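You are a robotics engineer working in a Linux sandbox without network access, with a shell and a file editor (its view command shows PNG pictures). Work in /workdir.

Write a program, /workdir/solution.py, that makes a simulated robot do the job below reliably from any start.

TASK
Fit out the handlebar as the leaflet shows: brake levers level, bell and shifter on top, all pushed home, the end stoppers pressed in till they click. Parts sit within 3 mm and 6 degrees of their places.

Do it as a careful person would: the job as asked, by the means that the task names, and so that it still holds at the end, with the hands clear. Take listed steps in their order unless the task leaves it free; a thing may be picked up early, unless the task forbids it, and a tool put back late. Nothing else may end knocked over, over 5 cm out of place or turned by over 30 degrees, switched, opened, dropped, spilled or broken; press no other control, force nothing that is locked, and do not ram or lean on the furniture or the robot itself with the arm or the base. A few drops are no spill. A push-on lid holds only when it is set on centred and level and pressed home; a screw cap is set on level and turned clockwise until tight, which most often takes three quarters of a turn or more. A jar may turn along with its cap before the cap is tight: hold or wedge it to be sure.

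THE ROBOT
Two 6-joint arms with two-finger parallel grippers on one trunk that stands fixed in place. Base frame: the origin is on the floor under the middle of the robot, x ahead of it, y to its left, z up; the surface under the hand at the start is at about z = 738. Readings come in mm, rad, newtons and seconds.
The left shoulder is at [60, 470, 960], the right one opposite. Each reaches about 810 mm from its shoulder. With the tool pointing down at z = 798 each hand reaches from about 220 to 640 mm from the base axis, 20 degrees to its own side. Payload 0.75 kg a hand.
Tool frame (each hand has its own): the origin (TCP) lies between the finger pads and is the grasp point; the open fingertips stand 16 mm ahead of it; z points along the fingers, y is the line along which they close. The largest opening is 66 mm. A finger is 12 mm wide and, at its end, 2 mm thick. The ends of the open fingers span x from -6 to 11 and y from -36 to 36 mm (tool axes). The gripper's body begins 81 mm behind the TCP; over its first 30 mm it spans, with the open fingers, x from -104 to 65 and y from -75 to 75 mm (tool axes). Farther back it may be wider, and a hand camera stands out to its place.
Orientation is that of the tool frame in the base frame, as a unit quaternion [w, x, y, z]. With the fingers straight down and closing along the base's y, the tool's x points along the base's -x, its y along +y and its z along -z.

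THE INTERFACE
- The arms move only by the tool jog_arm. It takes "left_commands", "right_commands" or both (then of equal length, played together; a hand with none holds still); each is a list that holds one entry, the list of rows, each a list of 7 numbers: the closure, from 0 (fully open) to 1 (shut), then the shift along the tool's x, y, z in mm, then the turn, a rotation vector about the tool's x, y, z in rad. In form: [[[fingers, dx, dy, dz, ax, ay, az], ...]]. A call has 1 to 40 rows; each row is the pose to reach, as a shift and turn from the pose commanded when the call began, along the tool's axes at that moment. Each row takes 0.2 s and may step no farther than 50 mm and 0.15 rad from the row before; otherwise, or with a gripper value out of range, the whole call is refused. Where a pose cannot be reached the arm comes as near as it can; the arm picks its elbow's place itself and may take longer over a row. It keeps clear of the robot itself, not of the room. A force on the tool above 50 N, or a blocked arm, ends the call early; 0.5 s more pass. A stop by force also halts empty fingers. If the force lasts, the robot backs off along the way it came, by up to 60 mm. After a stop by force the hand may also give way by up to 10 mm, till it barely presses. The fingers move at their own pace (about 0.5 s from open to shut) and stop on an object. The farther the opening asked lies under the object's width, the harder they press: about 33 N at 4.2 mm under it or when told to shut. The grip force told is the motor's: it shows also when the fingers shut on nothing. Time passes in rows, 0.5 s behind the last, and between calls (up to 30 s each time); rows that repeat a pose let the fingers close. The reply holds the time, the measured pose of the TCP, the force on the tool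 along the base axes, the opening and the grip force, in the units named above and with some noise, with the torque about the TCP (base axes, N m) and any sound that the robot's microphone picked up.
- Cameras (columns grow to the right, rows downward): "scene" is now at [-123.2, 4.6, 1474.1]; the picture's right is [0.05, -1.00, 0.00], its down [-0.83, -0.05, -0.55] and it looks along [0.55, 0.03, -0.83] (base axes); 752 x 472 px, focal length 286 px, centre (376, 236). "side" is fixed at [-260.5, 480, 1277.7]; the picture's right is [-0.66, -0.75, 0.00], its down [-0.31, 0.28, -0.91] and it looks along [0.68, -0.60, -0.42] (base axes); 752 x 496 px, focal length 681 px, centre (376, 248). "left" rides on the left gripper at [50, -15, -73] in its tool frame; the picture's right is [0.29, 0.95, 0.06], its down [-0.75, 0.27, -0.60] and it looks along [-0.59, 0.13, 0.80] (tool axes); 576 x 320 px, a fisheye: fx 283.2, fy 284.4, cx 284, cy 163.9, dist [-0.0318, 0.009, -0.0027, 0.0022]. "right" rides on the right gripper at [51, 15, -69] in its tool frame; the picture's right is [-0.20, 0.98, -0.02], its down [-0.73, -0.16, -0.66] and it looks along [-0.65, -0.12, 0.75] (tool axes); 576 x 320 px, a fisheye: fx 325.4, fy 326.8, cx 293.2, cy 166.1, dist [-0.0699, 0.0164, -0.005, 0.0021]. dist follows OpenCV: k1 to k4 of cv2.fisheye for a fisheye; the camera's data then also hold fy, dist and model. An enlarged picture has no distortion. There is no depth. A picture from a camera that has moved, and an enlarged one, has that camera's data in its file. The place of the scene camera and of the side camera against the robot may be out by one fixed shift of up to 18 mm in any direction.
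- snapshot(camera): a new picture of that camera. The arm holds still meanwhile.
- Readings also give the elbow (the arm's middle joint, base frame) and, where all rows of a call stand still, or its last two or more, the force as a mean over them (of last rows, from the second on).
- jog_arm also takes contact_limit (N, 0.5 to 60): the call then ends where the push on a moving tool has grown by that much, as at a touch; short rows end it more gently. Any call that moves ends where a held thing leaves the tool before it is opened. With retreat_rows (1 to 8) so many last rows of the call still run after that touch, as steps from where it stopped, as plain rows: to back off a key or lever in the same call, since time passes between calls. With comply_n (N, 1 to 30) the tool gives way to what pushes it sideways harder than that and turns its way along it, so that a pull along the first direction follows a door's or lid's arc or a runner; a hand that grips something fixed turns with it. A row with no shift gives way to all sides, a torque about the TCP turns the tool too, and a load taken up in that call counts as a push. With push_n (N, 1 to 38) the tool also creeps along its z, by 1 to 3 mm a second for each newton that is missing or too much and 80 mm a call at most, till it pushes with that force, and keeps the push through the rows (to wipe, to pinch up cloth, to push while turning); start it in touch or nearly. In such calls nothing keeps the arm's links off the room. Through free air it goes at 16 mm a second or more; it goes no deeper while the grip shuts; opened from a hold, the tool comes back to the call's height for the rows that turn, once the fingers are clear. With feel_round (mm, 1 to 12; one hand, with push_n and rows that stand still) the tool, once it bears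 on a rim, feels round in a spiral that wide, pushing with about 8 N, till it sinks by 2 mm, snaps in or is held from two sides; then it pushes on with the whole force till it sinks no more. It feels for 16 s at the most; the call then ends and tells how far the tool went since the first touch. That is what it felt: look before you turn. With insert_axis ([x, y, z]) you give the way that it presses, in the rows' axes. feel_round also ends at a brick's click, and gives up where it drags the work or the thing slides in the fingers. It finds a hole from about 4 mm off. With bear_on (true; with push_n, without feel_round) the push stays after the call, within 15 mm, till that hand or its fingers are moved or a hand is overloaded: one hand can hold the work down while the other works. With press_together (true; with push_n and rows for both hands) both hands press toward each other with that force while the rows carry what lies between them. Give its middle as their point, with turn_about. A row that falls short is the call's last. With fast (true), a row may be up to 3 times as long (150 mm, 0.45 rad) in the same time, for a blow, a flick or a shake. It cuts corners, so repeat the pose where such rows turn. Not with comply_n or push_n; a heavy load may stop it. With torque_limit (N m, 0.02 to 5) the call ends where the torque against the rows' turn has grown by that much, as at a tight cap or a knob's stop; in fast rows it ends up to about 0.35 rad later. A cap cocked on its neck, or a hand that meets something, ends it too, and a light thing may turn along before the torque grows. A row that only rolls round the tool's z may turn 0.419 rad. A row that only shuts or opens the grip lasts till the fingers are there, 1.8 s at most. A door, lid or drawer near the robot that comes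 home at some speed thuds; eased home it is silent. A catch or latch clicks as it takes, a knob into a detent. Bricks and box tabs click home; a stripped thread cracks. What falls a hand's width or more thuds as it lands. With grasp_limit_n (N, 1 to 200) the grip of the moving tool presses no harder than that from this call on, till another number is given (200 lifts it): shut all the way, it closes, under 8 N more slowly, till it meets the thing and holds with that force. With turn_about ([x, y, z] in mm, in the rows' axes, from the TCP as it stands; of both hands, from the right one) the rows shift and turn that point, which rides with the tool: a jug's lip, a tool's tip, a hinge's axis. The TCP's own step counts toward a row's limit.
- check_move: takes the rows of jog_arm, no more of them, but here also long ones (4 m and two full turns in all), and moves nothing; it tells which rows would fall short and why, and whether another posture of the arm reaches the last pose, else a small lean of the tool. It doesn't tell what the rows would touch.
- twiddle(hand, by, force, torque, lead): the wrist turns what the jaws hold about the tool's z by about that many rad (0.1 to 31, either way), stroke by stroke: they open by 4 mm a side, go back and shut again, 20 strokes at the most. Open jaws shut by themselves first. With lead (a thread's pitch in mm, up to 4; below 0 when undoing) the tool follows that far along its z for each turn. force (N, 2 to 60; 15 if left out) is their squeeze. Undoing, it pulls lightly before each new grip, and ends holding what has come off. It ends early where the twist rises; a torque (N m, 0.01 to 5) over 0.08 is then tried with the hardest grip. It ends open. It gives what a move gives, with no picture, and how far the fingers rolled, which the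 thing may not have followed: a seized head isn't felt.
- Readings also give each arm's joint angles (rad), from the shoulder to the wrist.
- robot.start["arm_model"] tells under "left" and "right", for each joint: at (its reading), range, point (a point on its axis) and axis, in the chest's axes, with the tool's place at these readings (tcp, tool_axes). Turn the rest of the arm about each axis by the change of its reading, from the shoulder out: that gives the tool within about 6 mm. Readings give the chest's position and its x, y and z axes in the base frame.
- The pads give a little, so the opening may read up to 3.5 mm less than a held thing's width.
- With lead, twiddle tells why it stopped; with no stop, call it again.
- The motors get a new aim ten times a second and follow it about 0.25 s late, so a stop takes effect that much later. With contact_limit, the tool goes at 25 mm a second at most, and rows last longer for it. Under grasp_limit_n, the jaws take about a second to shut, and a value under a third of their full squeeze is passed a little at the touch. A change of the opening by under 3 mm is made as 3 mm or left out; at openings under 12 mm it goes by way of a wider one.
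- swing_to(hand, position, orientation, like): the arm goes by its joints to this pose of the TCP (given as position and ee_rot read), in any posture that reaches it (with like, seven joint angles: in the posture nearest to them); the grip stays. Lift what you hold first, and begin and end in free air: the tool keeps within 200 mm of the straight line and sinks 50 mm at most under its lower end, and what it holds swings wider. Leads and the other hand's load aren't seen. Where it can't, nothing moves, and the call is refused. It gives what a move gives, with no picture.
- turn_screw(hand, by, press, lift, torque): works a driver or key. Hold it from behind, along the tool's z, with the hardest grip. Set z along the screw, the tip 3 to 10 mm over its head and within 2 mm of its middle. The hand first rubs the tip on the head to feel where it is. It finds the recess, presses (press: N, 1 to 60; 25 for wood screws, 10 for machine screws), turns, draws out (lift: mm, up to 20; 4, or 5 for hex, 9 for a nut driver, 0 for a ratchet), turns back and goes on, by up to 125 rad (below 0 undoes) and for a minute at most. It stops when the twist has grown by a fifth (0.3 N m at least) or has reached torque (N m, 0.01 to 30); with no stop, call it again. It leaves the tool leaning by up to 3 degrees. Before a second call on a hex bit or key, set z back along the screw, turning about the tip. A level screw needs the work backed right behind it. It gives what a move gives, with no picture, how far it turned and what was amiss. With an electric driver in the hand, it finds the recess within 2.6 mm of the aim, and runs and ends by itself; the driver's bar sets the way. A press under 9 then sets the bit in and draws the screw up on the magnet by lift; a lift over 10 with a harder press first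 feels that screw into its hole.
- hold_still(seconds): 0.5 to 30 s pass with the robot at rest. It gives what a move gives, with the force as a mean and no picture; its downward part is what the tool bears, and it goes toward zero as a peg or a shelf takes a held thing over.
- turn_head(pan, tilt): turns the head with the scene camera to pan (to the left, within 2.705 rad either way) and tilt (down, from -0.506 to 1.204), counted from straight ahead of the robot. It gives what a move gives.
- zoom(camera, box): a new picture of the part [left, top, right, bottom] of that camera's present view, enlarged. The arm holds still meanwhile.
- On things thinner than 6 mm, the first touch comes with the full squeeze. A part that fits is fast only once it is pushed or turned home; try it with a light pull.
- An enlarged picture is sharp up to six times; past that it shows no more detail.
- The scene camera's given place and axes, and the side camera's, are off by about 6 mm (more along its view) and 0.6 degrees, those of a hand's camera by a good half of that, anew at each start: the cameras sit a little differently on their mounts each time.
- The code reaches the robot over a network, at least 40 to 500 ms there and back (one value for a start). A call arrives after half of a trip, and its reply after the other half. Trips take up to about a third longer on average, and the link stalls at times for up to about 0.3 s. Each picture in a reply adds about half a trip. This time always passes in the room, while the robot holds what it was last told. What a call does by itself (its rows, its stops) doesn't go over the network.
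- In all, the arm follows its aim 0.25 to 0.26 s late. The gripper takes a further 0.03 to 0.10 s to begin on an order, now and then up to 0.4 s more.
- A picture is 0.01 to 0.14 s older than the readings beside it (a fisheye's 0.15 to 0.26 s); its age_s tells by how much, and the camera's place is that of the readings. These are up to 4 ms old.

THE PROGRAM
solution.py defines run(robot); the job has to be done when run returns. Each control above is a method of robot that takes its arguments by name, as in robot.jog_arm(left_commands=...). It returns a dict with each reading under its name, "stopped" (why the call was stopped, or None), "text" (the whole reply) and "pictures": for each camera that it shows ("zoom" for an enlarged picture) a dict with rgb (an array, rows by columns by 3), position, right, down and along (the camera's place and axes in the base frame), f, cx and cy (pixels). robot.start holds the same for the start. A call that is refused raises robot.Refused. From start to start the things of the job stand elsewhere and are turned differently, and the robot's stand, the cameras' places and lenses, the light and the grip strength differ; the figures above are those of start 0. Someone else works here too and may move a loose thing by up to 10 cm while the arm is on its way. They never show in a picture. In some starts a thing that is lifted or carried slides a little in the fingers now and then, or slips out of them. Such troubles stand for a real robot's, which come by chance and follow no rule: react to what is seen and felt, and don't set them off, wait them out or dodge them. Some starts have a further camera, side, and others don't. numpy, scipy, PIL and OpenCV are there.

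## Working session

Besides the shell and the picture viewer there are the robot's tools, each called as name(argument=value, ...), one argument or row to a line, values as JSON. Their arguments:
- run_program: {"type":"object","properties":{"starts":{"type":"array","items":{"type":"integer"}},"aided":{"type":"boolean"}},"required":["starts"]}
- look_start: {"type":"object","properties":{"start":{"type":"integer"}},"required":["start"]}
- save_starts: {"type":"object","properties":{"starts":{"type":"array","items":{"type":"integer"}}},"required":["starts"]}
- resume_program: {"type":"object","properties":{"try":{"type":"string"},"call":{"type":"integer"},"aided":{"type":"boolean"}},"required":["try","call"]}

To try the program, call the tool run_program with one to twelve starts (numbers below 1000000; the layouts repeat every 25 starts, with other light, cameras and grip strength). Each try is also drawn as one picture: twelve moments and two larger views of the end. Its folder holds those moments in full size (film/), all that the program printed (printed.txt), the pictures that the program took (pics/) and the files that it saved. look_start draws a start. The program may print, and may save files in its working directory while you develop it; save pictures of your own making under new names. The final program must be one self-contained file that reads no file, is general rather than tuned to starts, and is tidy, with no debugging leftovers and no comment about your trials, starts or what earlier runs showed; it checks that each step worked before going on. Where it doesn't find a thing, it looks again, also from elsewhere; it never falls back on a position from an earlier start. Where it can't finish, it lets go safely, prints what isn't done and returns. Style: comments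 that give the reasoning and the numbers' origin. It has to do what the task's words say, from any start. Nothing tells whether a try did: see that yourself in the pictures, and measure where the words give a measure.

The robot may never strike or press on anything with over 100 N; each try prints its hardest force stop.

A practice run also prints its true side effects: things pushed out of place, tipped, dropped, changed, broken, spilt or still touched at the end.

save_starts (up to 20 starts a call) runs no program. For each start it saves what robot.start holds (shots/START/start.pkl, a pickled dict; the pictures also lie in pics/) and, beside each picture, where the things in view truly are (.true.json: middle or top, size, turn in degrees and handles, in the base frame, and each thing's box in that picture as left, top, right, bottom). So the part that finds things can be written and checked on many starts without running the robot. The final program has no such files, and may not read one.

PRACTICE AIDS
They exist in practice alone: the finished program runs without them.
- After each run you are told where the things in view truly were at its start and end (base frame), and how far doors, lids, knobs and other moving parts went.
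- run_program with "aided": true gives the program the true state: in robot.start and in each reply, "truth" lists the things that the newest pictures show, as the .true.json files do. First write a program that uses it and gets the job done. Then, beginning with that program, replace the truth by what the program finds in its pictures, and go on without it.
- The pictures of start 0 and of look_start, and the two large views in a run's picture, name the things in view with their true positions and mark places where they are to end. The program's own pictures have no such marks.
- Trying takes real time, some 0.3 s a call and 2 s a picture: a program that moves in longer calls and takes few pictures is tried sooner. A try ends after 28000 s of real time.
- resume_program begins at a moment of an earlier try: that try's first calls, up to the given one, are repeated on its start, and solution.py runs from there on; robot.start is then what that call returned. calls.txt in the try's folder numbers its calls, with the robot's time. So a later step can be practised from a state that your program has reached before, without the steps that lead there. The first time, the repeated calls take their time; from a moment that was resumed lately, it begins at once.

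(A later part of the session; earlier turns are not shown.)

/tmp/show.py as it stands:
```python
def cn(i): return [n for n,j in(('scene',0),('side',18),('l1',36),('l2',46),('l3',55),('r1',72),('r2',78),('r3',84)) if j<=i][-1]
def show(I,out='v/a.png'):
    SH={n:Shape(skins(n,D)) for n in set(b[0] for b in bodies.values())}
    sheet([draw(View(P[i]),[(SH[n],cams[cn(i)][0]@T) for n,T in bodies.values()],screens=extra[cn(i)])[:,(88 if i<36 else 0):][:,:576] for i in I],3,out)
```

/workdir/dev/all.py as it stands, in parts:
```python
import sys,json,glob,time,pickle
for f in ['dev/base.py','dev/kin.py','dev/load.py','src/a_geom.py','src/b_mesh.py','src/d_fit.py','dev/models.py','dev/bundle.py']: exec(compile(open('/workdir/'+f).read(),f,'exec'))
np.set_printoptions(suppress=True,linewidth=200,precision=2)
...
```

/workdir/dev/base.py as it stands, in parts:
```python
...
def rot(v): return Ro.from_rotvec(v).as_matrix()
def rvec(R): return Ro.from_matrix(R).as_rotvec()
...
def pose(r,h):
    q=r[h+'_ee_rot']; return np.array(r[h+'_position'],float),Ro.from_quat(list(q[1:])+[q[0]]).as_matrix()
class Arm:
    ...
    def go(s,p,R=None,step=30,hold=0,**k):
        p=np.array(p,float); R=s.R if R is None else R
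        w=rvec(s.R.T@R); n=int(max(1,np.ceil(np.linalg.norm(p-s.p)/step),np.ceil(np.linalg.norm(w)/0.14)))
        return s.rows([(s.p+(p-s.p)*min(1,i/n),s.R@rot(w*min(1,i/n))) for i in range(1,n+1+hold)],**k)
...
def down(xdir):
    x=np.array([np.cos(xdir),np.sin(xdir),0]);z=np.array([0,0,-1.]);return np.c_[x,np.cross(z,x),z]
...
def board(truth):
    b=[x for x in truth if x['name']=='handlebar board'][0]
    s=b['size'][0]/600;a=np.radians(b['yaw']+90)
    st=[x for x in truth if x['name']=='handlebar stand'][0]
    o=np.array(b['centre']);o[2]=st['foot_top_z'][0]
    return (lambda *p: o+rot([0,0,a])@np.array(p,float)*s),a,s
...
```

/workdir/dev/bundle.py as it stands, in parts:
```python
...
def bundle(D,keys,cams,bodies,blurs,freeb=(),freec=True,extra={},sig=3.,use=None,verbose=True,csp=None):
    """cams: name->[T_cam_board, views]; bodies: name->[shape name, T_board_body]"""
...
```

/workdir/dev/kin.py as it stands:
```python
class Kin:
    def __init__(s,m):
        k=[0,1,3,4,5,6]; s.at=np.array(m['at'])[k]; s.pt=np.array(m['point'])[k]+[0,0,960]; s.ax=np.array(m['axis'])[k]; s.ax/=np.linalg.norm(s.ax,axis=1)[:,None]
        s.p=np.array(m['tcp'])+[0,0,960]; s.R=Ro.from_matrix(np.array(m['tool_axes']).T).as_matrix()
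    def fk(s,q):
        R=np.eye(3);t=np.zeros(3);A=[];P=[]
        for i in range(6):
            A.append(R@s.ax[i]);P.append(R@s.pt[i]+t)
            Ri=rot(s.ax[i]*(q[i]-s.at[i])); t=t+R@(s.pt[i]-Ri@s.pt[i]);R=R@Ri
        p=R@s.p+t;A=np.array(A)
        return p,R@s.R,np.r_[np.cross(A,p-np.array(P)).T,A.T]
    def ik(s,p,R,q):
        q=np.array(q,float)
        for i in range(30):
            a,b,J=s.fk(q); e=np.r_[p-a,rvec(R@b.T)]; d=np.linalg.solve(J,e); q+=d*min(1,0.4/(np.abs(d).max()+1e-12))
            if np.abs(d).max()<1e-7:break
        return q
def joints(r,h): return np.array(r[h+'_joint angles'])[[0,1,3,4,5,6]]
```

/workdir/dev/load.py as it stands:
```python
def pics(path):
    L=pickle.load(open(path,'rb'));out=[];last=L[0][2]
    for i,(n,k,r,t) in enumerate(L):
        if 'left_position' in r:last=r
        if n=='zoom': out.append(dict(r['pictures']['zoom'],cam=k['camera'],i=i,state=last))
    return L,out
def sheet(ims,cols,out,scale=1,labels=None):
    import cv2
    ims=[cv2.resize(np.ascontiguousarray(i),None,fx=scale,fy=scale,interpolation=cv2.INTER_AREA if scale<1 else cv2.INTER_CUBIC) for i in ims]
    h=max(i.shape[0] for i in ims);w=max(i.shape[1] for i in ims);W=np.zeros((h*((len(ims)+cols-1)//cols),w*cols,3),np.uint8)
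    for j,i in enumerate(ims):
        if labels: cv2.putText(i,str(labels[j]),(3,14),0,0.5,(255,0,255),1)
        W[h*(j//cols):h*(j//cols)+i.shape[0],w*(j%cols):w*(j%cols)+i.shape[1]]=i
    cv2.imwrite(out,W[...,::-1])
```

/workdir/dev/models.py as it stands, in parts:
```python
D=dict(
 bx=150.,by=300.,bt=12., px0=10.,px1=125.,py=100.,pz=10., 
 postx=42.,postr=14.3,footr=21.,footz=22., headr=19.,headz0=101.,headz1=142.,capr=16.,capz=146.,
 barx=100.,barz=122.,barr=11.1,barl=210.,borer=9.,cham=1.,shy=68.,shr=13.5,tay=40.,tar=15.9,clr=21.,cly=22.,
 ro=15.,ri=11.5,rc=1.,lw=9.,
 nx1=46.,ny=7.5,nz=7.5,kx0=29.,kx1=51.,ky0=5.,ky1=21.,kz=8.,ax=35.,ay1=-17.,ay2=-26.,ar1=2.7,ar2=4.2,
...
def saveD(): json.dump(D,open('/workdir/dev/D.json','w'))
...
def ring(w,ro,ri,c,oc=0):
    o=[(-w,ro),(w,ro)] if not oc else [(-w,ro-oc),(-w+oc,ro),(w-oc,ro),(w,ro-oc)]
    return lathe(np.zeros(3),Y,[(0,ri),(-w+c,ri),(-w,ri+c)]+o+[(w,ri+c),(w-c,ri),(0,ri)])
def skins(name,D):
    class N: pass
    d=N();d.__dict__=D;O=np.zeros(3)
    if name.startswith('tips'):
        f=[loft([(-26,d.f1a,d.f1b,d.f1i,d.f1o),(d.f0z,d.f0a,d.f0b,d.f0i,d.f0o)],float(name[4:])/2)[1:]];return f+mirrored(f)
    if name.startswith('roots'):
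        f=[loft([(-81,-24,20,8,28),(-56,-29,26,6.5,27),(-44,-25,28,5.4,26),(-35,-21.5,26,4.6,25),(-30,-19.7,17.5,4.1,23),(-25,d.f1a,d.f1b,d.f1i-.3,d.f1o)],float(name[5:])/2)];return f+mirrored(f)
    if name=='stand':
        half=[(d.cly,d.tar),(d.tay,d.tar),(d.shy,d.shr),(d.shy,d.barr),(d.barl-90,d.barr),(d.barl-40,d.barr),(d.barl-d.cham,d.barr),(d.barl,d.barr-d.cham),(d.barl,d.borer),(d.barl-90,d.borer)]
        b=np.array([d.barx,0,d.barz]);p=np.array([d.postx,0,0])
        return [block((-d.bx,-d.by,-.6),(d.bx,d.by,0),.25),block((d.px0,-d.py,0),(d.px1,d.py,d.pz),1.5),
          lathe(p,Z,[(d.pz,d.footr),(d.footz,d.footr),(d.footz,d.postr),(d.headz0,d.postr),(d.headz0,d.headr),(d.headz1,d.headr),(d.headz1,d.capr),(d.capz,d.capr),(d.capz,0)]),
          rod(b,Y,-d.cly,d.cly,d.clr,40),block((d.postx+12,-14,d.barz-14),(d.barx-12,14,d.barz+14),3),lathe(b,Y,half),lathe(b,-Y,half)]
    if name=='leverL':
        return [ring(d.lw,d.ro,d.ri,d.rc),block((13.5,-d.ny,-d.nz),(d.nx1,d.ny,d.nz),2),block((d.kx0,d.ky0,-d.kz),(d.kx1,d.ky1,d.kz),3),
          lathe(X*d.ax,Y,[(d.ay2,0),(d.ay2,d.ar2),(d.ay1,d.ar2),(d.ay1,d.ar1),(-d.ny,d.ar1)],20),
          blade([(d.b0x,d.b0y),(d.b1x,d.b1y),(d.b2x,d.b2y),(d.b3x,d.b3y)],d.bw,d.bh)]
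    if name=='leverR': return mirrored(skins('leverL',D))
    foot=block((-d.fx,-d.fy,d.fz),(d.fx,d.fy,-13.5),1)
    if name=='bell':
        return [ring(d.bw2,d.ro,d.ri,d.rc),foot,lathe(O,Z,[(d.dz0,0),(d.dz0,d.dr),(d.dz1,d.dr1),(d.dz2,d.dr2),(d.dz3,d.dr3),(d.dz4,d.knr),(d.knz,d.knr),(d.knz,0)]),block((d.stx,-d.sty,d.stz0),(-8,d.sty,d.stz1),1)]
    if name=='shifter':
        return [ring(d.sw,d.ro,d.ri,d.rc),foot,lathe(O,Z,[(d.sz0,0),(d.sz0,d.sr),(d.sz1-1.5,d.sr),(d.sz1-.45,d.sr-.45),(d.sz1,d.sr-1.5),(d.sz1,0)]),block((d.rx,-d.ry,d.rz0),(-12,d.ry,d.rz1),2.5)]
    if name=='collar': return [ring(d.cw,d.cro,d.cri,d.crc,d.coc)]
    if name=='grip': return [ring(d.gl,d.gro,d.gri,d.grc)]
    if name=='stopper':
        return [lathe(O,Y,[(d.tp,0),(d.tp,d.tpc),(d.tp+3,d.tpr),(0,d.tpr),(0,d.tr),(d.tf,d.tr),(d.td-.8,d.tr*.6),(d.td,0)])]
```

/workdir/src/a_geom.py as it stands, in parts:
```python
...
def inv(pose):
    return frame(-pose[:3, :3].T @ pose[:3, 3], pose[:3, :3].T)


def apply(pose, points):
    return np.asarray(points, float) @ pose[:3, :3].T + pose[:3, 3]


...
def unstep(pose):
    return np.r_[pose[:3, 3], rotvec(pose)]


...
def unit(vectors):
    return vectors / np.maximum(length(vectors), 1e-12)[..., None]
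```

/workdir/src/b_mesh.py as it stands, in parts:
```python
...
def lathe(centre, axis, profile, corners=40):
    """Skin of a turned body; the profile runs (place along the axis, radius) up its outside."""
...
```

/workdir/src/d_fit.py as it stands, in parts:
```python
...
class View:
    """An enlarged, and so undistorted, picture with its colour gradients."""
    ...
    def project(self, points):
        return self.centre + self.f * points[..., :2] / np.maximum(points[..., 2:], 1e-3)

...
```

View /workdir/v/a.png

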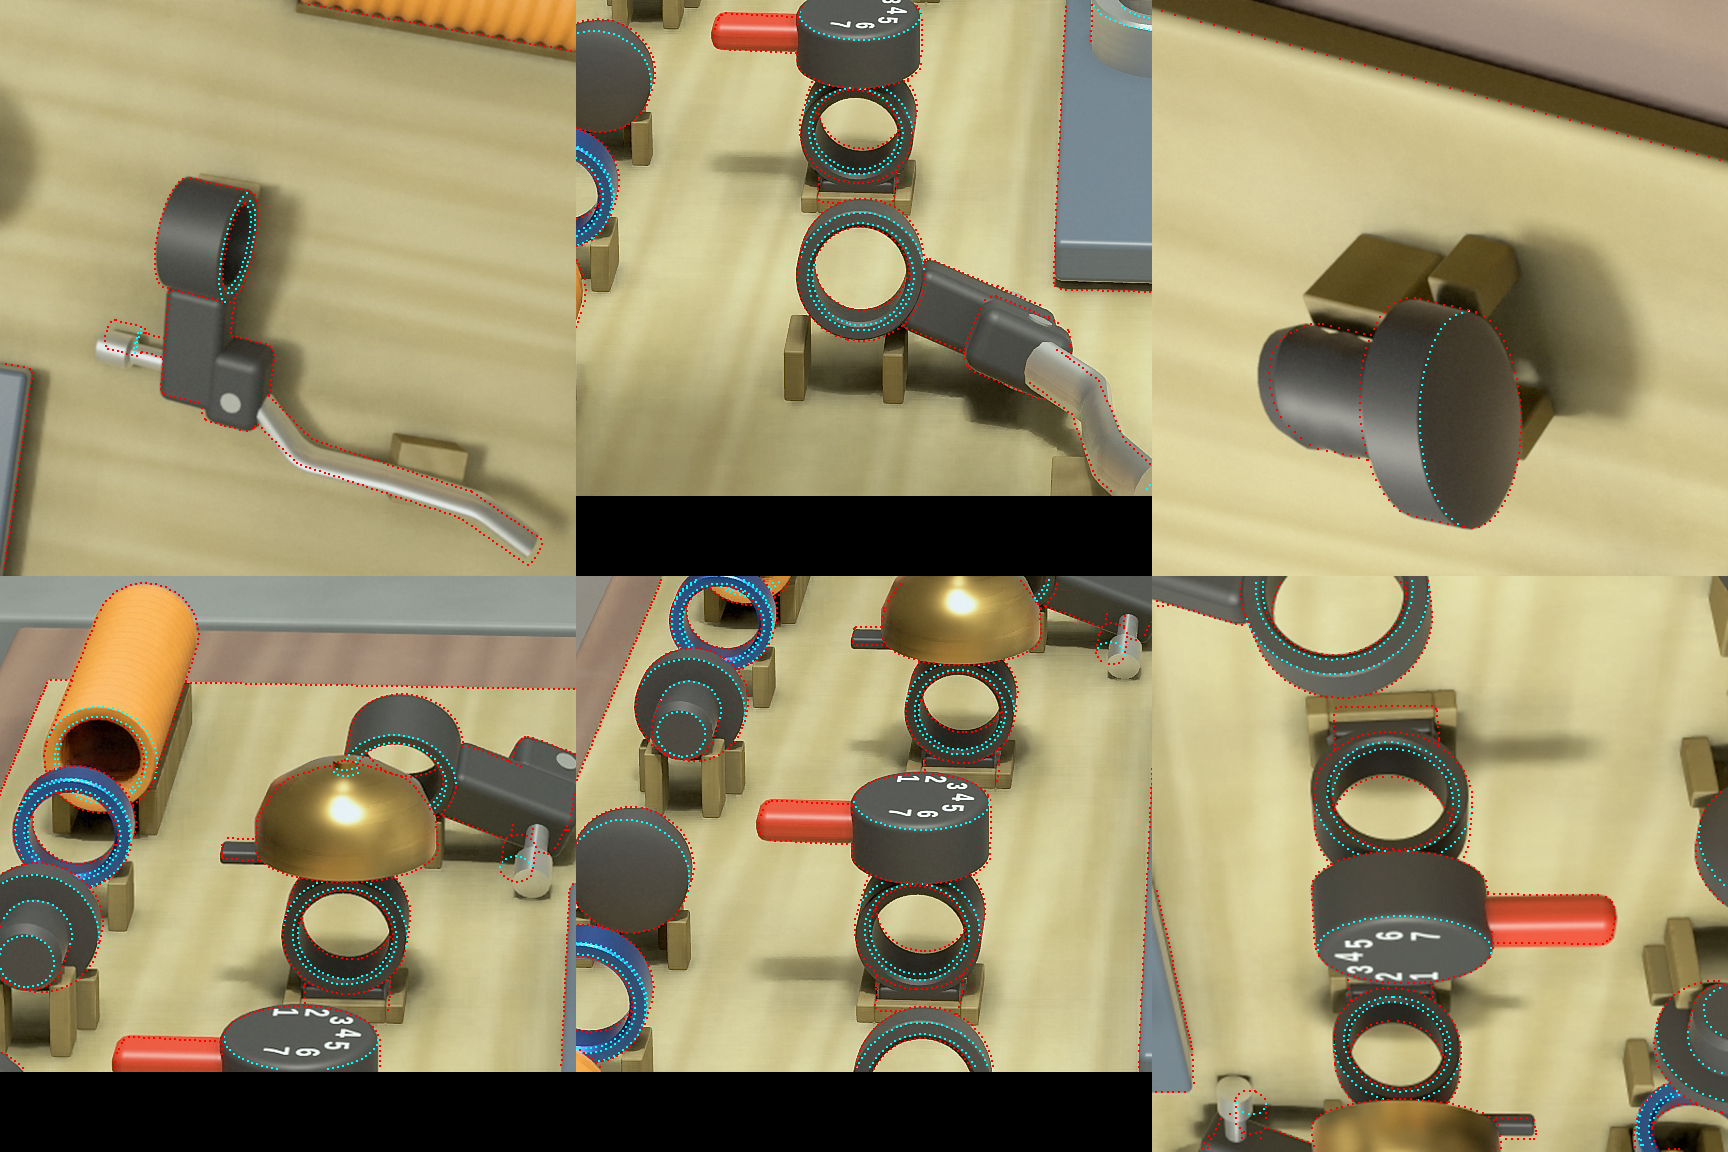

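```bash
cd /workdir; cat > /tmp/a.py <<'E'
exec(open('dev/all.py').read());exec(open('/tmp/show.py').read())
L,P=pics('runs/006_start9/log.pkl')
cams,extra,M,bodies=pickle.load(open('/tmp/s3.pkl','rb'))
D.update(ax=40.,ay2=-28.,ay1=-18.,bw=3.)
keys='ro ri rc lw nx1 ny nz kx0 kx1 ky0 ky1 kz ax ay1 ay2 ar1 ar2 b0x b1x b1y b2x b2y b3x b3y bw bh bw2 dr dz0 dr1 dr2 dz3 dz4 knr knz stx sty stz0 stz1 fx fy sw sr sz0 sz1 rx ry rz0 rz1 cw cro cri crc gl gro gri grc tr tf td tp tpr tpc'.split()
bundle(D,keys,cams,bodies,[6,4,3,2,1.5,1],freeb=list(bodies)[1:],extra=extra)
for k in list(bodies)[1:]:print(k,unstep(bodies[k][1])*[1,1,1,57,57,57])
saveD();pickle.dump((cams,extra,M,bodies),open('/tmp/s4.pkl','wb'))
def rect(i,b,ys,xs,res=12):
    T=cams[cn(i)][0]@bodies[b][1];c=inv(T)[:3,3];e=unit(np.cross(Y,c))
    y,x=np.meshgrid(np.arange(*ys,1/res),np.arange(*xs,1/res));pts=y[...,None]*Y+x[...,None]*e
    v=View(P[i]);im=cv2.remap(v.rgb,v.project(apply(T,pts)).astype(np.float32),None,cv2.INTER_CUBIC);print(c)
    for k in range(ys[0],ys[1]):
        if k%5==0: im[:10 if k%10 else 25,(k-ys[0])*res]=(255,0,0) if k else (0,0,255)
    return im
sheet([rect(42,'gripL',(-58,58),(-18,18)),rect(40,'stopperL',(-58,58),(-18,18))],1,'v/a.png')
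E
python3 /tmp/a.py
```

```text
stand 14894 score 0.81 rms 0.39; collarL 2996 score 0.67 rms 0.62; collarR 2269 score 0.67 rms 0.59; gripL 2185 score 0.62 rms 0.64; gripR 1548 score 0.64 rms 0.60; stopperL 1919 score 0.67 rms 0.51; stopperR 1515 score 0.68 rms 0.47; bell 4848 score 0.64 rms 0.50; shifter 4544 score 0.70 rms 0.49; leverL 5161 score 0.64 rms 0.53; leverR 5169 score 0.70 rms 0.47; 
 ro=15.43, ri=11.44, rc=0.95, lw=8.93, nx1=49.54, ny=8.53, nz=7.80, kx0=30.48, kx1=53.62, ky0=5.54, ky1=21.68, kz=7.72, ax=41.00, ay1=-20.94, ay2=-30.13, ar1=0.01, ar2=4.94, b0x=44.12, b1x=60.23, b1y=33.98, b2x=60.02, b2y=86.19?, b3x=68.83, b3y=104.61, bw=2.52, bh=6.01, bw2=7.86, dr=22.40, dz0=20.94, dr1=22.43, dr2=19.74, dz3=42.06, dz4=44.18, knr=3.03, knz=44.21, stx=-31.03, sty=4.01, stz0=17.12, stz1=20.52, fx=11.00, fy=8.37, sw=7.89, sr=16.98, sz0=19.13, sz1=33.93, rx=-39.91, ry=5.90, rz0=23.33, rz1=30.87, cw=4.99, cro=15.51, cri=11.63, crc=0.06, gl=53.83, gro=15.61, gri=11.28, grc=0.07, tr=15.48, tf=7.07, td=10.40, tp=-18.02, tpr=8.65, tpc=7.39
collarL [-120.08  120.06   26.59    0.24    3.92    0.2 ]
collarR [-120.2  -120.11   26.58   -0.86   -0.38    0.09]
gripL [-120.05  224.86   26.59   -0.18    2.26   -0.02]
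gripR [-120.12 -225.14   26.65   -0.26   -0.49    0.  ]
stopperL [-120.07   50.01   26.55    0.49    2.85    0.08]
stopperR [-120.15  -49.9    26.54    3.35    0.87  178.99]
bell [-45.01  70.15  21.67   0.09   0.12   0.01]
shifter [-45.04 -69.97  21.68   0.2    0.18  -0.13]
leverL [-36.65 165.57  30.29  18.55  22.46   0.19]
leverR [ -36.79 -165.62   30.39  -18.47   22.56   -0.13]
[ 68.31 -58.76 378.07]
[ 64.53 120.34 377.98]
```

View /workdir/v/a.png

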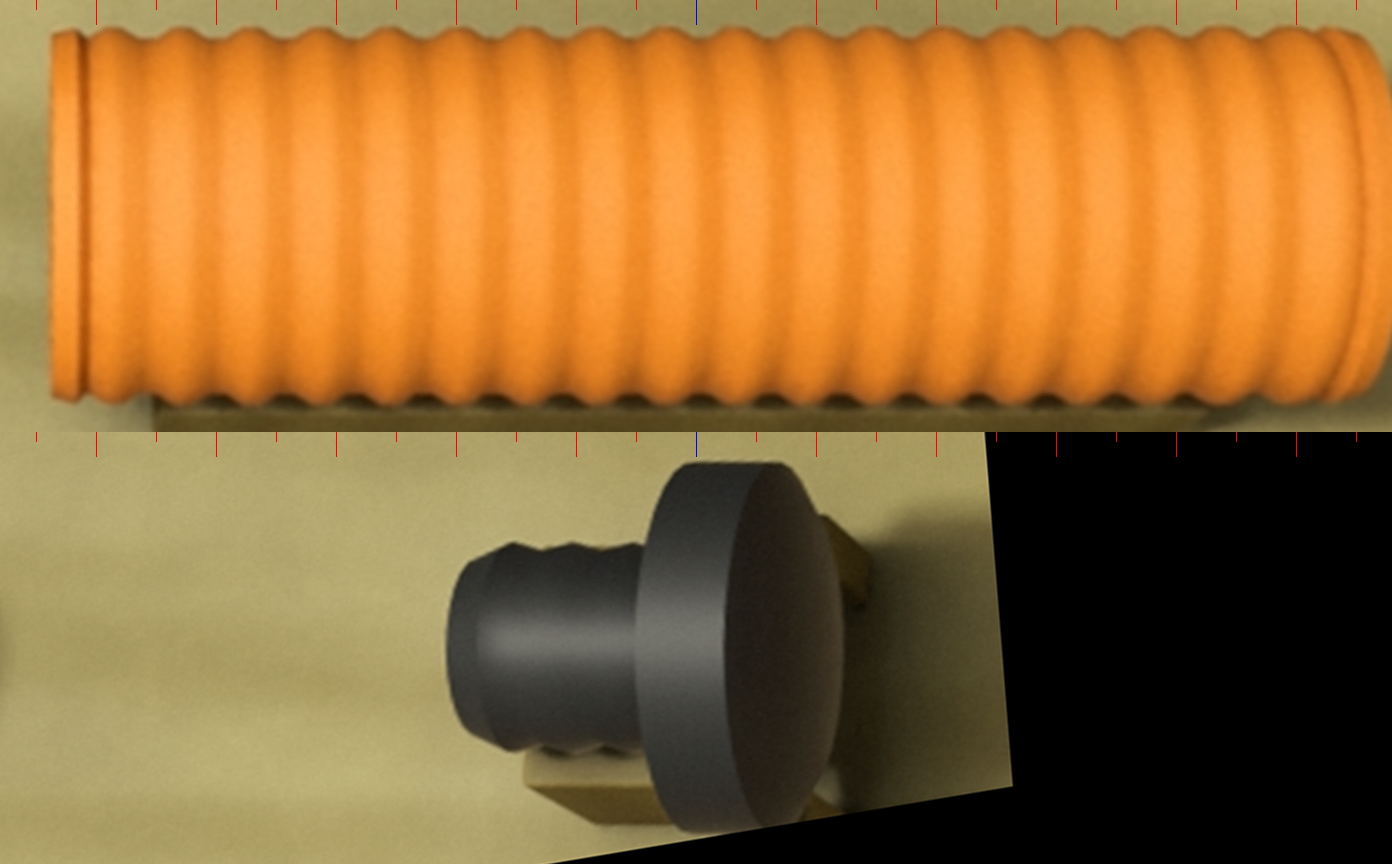

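```bash
cd /workdir; python3 - <<'E'
s=open('dev/models.py').read()
s=s.replace("return [ring(d.gl,d.gro,d.gri,d.grc)]","""
        ribs=[(c+t,r) for c in np.linspace(-d.g1,d.g1,18) for t,r in((-1.9,d.gtr),(-d.gcw,d.gro),(d.gcw,d.gro),(1.9,d.gtr))]
        e=[(0,d.gri),(-d.gl,d.gri),(-d.gl,d.ger0),(-d.gl+2.2,d.ger)]
        return [lathe(O,Y,e+ribs+[(-t,r) for t,r in e[::-1]])]""")
s=s.replace("(d.tp+3,d.tpr),(0,d.tpr)","(-15,d.tpr),(-12.5,d.tpt),(-10,d.tpr),(-7.5,d.tpt),(-5,d.tpr),(-2.5,d.tpt),(0,d.tpt)").replace("(d.td-.8,d.tr*.6)","(d.td1,d.tr*.6)")
s=s.replace("return [ring(d.cw,d.cro,d.cri,d.crc,d.coc)]","return [ring(d.cw,d.cro,d.cri,d.crc,d.coc)]")
s=s.replace("(d.barl-d.cham,d.barr),(d.barl,d.barr-d.cham)","(d.barl-d.cham,d.barr),(d.barl,d.barr-d.chamr)")
open('dev/models.py','w').write(s)
E
cat > /tmp/a.py <<'E'
exec(open('dev/all.py').read());exec(open('/tmp/show.py').read())
L,P=pics('runs/006_start9/log.pkl')
cams,extra,M,bodies=pickle.load(open('/tmp/s4.pkl','rb'))
D.update(g1=49.,gtr=14.85,gro=15.8,gcw=.55,ger0=15.2,ger=15.5,gri=11.45,tpr=8.75,tpt=8.1,td1=9.3,ar1=3.,crc=.8,cri=11.45,coc=.5,knz=46.,cham=1.2,chamr=.8,borer=9.1)
keys='g1 gtr gcw ger0 ger tpt td1 coc cham chamr borer barl dz1 dz2 dr3 ro ri rc lw nx1 ny nz kx0 kx1 ky0 ky1 kz ax ay1 ay2 ar2 b0x b1x b1y b2x b2y b3x b3y bw bh bw2 dr dz0 dr1 dr2 dz3 dz4 knr knz stx sty stz0 stz1 fx fy sw sr sz0 sz1 rx ry rz0 rz1 cw cro cri crc gl gro gri tr tf td tp tpr tpc'.split()
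bundle(D,keys,cams,bodies,[2,1.5,1,1,.8],freeb=list(bodies)[1:],extra=extra,sig=1)
saveD();pickle.dump((cams,extra,M,bodies),open('/tmp/s5.pkl','wb'))
show([73,86,51,21,58,91])
E
python3 /tmp/a.py
```

```text
stand 14645 score 0.78 rms 0.35; collarL 2853 score 0.67 rms 0.46; collarR 2313 score 0.65 rms 0.48; gripL 4661 score 0.46 rms 0.49; gripR 2952 score 0.50 rms 0.50; stopperL 2002 score 0.64 rms 0.43; stopperR 1529 score 0.65 rms 0.41; bell 4254 score 0.67 rms 0.40; shifter 4573 score 0.66 rms 0.43; leverL 5153 score 0.59 rms 0.47; leverR 5165 score 0.66 rms 0.42; 
 g1=49.05, gtr=14.95, gcw=0.63, ger0=15.20, ger=15.73, tpt=8.45, td1=9.71, coc=0.01, cham=1.36, chamr=0.82, borer=9.27, barl=238.45, dz1=27.64, dz2=35.58, dr3=10.76?, ro=15.43, ri=11.44, rc=0.97, lw=8.94, nx1=49.54, ny=8.52, nz=7.80, kx0=30.48, kx1=53.63, ky0=5.58, ky1=21.69, kz=7.70, ax=41.02, ay1=-20.89, ay2=-30.09, ar2=4.95, b0x=44.04, b1x=60.18, b1y=33.88, b2x=60.01, b2y=86.46?, b3x=68.81, b3y=104.62, bw=2.49, bh=6.01, bw2=7.85, dr=22.40, dz0=20.91, dr1=22.49, dr2=19.32, dz3=41.27, dz4=44.14, knr=3.03, knz=44.14, stx=-31.02, sty=4.00, stz0=17.08, stz1=20.49, fx=11.05, fy=8.43, sw=7.88, sr=16.98, sz0=19.09, sz1=33.90, rx=-39.91, ry=5.89, rz0=23.29, rz1=30.84, cw=4.92, cro=15.45, cri=11.41, crc=0.94, gl=54.14, gro=15.78, gri=11.61, tr=15.48, tf=7.05, td=9.35, tp=-18.02, tpr=8.78, tpc=7.36
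```

View /workdir/v/a.png

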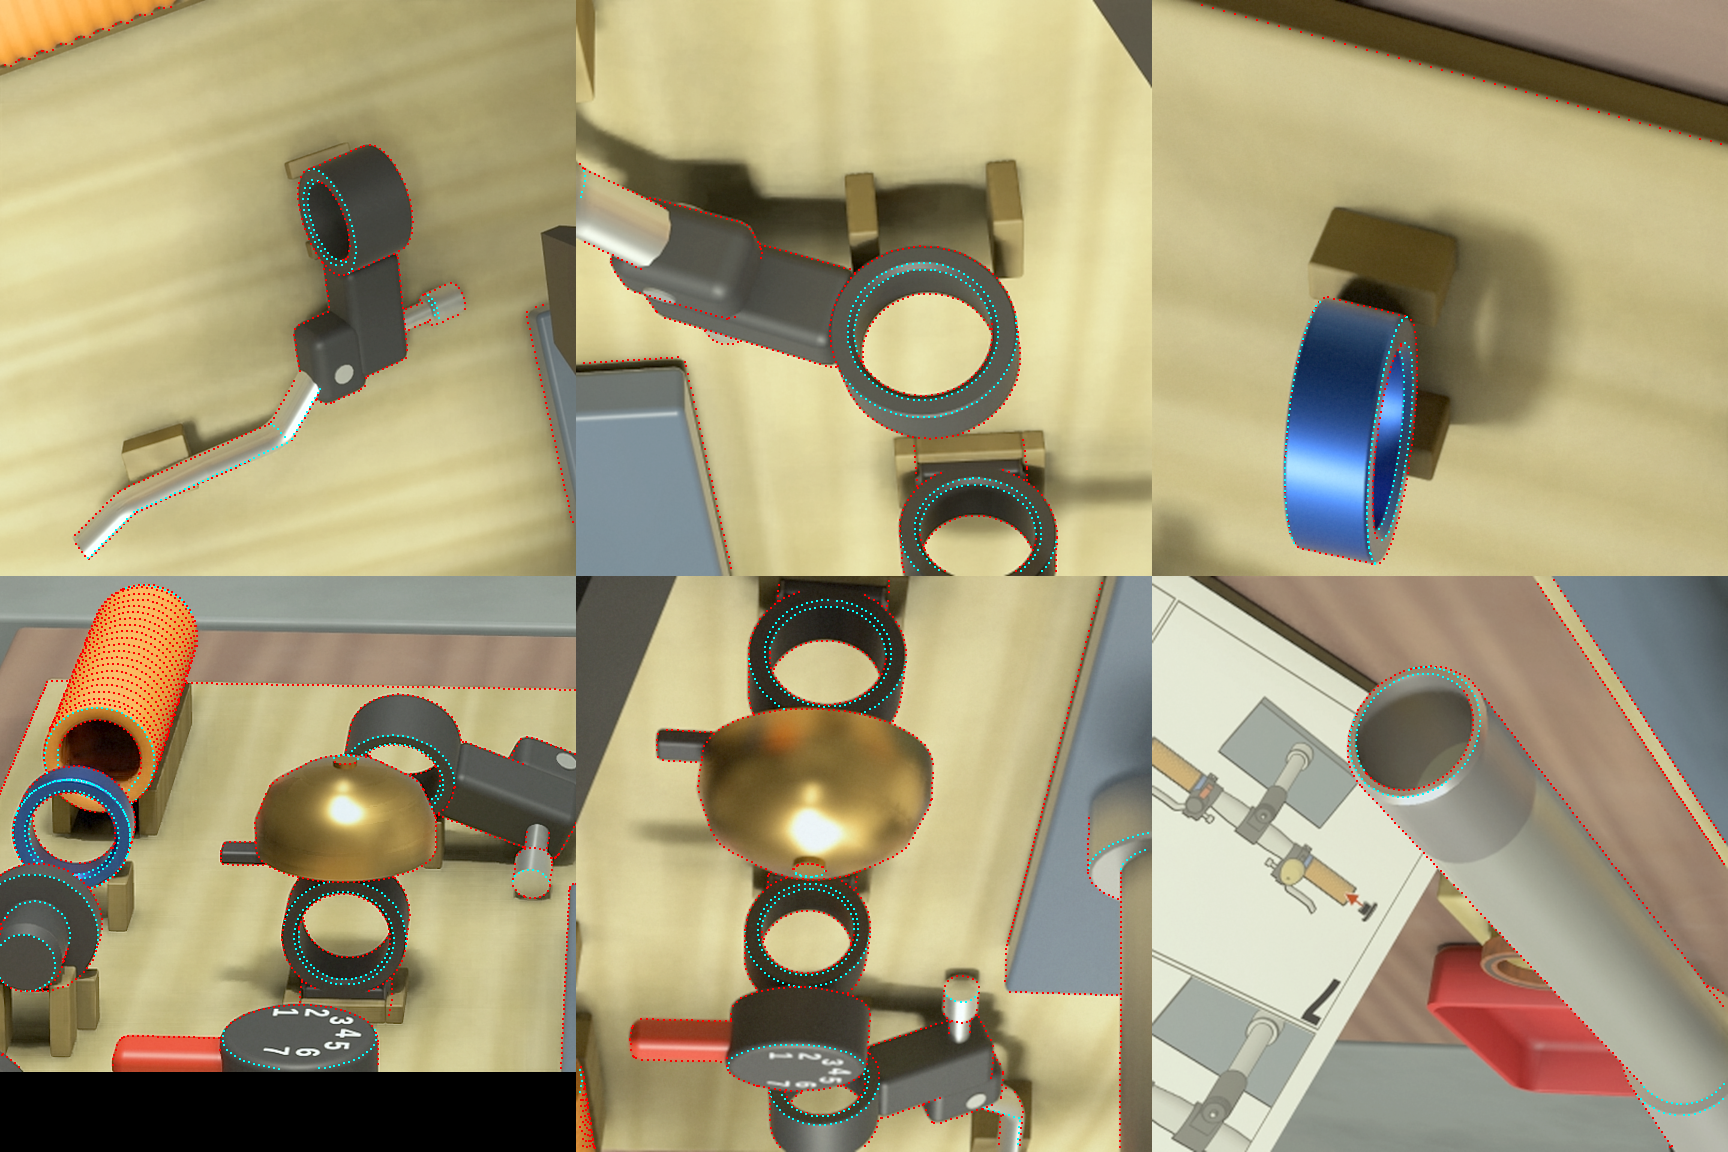

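```bash
cd /workdir; cat > /tmp/a.py <<'E'
exec(open('dev/all.py').read())
L=pickle.load(open('runs/005_start9/log.pkl','rb'))
K={h:Kin(L[0][2]['arm_model'][h]) for h in('left','right')}
for lam in(0,.1,1,10):
  A=[];b=[]
  for n,k,r,t in L:
    if 'cmd' in r and r['cmd'][0]=='left':
        h,p,R=r['cmd'];q=joints(r,h);_,_,J=K[h].fk(q);pm,Rm=pose(r,h)
        e=K[h].ik(p,R,q)-K[h].ik(pm,Rm,q);Jv=J[:3]/1000
        A.append(np.c_[Jv*e,Jv]);b.append(-Jv@(Jv.T@r[h+'_wrist_force']+(lam>0)*J[3:].T@r[h+'_wrist_torque']))
  A=np.concatenate(A);b=np.concatenate(b);x=np.linalg.lstsq(A,b,rcond=1e-5)[0];print(x,np.std(A@x-b),np.std(b))
  if lam>0:break
cams,extra,M,bodies=pickle.load(open('/tmp/s5.pkl','rb'))
for g in (1,1.5):
  for c in cams.values():
    for v in c[1]:
        tone=cv2.GaussianBlur(255*(v.rgb.astype(np.float32)/255)**g,(0,0),.9);v.slopes=[cv2.Sobel(tone, cv2.CV_32F, 1 - k, k, scale=1 / 8) for k in (0, 1)]
  bundle(D,'ro ri lw bw2 sr cw cro cri tr barr barl gro barx barz pz px0 px1 py bx'.split(),cams,bodies,[1,.8],freeb=list(bodies)[1:],extra=extra,sig=1)
E
python3 /tmp/a.py | cut -c1-300
```

```text
[    26.97      4.51    733.61   -643.81    495.58    -59.77      0.92     -5.21      5.34     -7.34    -12.56 -15837.06] 0.5407010342392563 1.3017695687753972
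[    25.58      4.49    670.36   -589.65    490.76    -53.3       0.86     -5.41      5.85     -6.72    -12.32 -14123.53] 0.49642084817714893 1.1841871271254043
stand 14653 score 0.80 rms 0.35; collarL 2854 score 0.67 rms 0.46; collarR 2312 score 0.65 rms 0.48; gripL 4709 score 0.48 rms 0.49; gripR 3283 score 0.48 rms 0.49; stopperL 2012 score 0.62 rms 0.44; stopperR 1524 score 0.64 rms 0.41; bell 4251 score 0.66 rms 0.38; shifter 4572 score 0.64 rms 0.42; 
 ro=15.45, ri=11.43, lw=8.94, bw2=7.89, sr=16.98, cw=4.93, cro=15.45, cri=11.41, tr=15.48, barr=11.13, barl=238.45, gro=15.77, barx=95.32, barz=125.77, pz=14.54, px0=9.91, px1=139.96, py=119.65, bx=154.85
stand 14655 score 0.79 rms 0.35; collarL 2856 score 0.64 rms 0.46; collarR 2300 score 0.63 rms 0.49; gripL 4713 score 0.48 rms 0.50; gripR 3218 score 0.49 rms 0.48; stopperL 2004 score 0.57 rms 0.44; stopperR 1521 score 0.59 rms 0.41; bell 4245 score 0.61 rms 0.37; shifter 4559 score 0.59 rms 0.42; 
 ro=15.46, ri=11.41, lw=8.94, bw2=7.92, sr=16.98, cw=4.94, cro=15.45, cri=11.40, tr=15.49, barr=11.13, barl=238.50, gro=15.74, barx=95.30, barz=125.75, pz=14.51, px0=9.88, px1=139.97, py=119.68, bx=154.82
```

```bash
cd /workdir; cat > dev/e3.py <<'E'
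np.set_printoptions(suppress=True,linewidth=200,precision=1)
def qest(K,r,h):
    q=joints(r,h);p,R=pose(r,h);a,b,J=K.fk(q);W=np.r_[[1/.15]*3,[1/.0007]*3]
    return q+np.linalg.lstsq(np.r_[J*W[:,None],np.eye(6)/.0006],np.r_[np.r_[p-a,rvec(R@b.T)]*W,np.zeros(6)],rcond=None)[0]
def main(rb):
    B,a,s=board(rb.start['truth']);s*=600/620
    Bk=lambda *p:B(*(np.array(p)*600/620))
    rng=np.random.default_rng(0)
    L=Arm(rb,'left');R=Arm(rb,'right')
    def swing(A,p,Rm):
        q=Ro.from_matrix(Rm).as_quat()
        r=rb.swing_to(hand=A.h,position=list(map(float,p)),orientation=[float(q[3])]+list(map(float,q[:3])));A.p=np.array(p);A.R=Rm;r['cmd']=(A.h,A.p.copy(),A.R.copy())
    for A,sg in((L,1),(R,-1)):
        swing(A,[350,sg*420,1080],down(sg*np.pi/2))
    rb.turn_head(pan=0,tilt=.87);rb.snapshot(camera='scene')
    rb.zoom(camera='scene',box=[196,123,556,349])
    for A,sg in((L,1),(R,-1)):
        K=Kin(rb.start['arm_model'][A.h])
        O=lambda ro,th,sp=0:rot([0,0,a])@rot([0,-np.radians(ro),0])@rot([-sg*np.radians(th),0,0])@down(sg*np.radians(90+sp))
        for p,o in[((20,300,250),(0,0)),((-100,260,100),(0,0)),((-120,120,90),(0,20)),((-60,170,100),(25,-18)),((-90,70,130),(25,0,90)),((-60,170,220),(25,0,60)),((80,260,170),(25,0,90)),((80,200,180),(25,0,90)),((80,280,140),(50,0)),((95,280,140),(25,20)),((95,320,140),(0,0)),((95,270,135),(0,0))]:
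            A.go(Bk(p[0],sg*p[1],p[2]),O(*o),hold=1)
            q=qest(K,rb.last,A.h);print(p,o,q*57.3,(K.ik(A.p,A.R,q)-q)*1000)
            rb.zoom(camera=A.h,box=[88,0,488,320]);rb.log[-1][2]['tag']='cal'
        up=np.array([3,7,13,5,-2,6])/1e3;dn=np.array([-4,-36,-6,-5,-12,-3])/1e3
        p0=Bk(95,sg*270,135)
        for k in range(14):
            q=qest(K,rb.last,A.h);tp=p0+rng.uniform(-3,3,3);qt=K.ik(tp,O(*rng.uniform(-1,1,3)),q);way=np.zeros(6);out=[]
            for it in range(3):
                c=K.ik(A.p,A.R,q);e=qt-q;w=np.sign(e)*(np.abs(e)>.0008)
                c=np.where(w==0,c,np.where(w==way,c+e,qt+np.where(w>0,up,dn)-w*.1*(up-dn)));way=np.where(w==0,way,w)
                A.go(*K.fk(c)[:2],hold=1);q1=qest(K,rb.last,A.h)
                up=np.where(q1-q>.001,c-q1,up);dn=np.where(q1-q<-.001,c-q1,dn);q=q1
                out.append(pose(rb.last,A.h)[0]-tp)
            print(*out,(qt-q)*1e3,up*1e3,dn*1e3)
            rb.zoom(camera=A.h,box=[128,10,448,320]);rb.log[-1][2]['tag']='fine'
        A.go([350,sg*420,1080],down(sg*np.pi/2))
E
cat dev/base.py dev/kin.py dev/e3.py > solution.py
```

```text
(no output)
```

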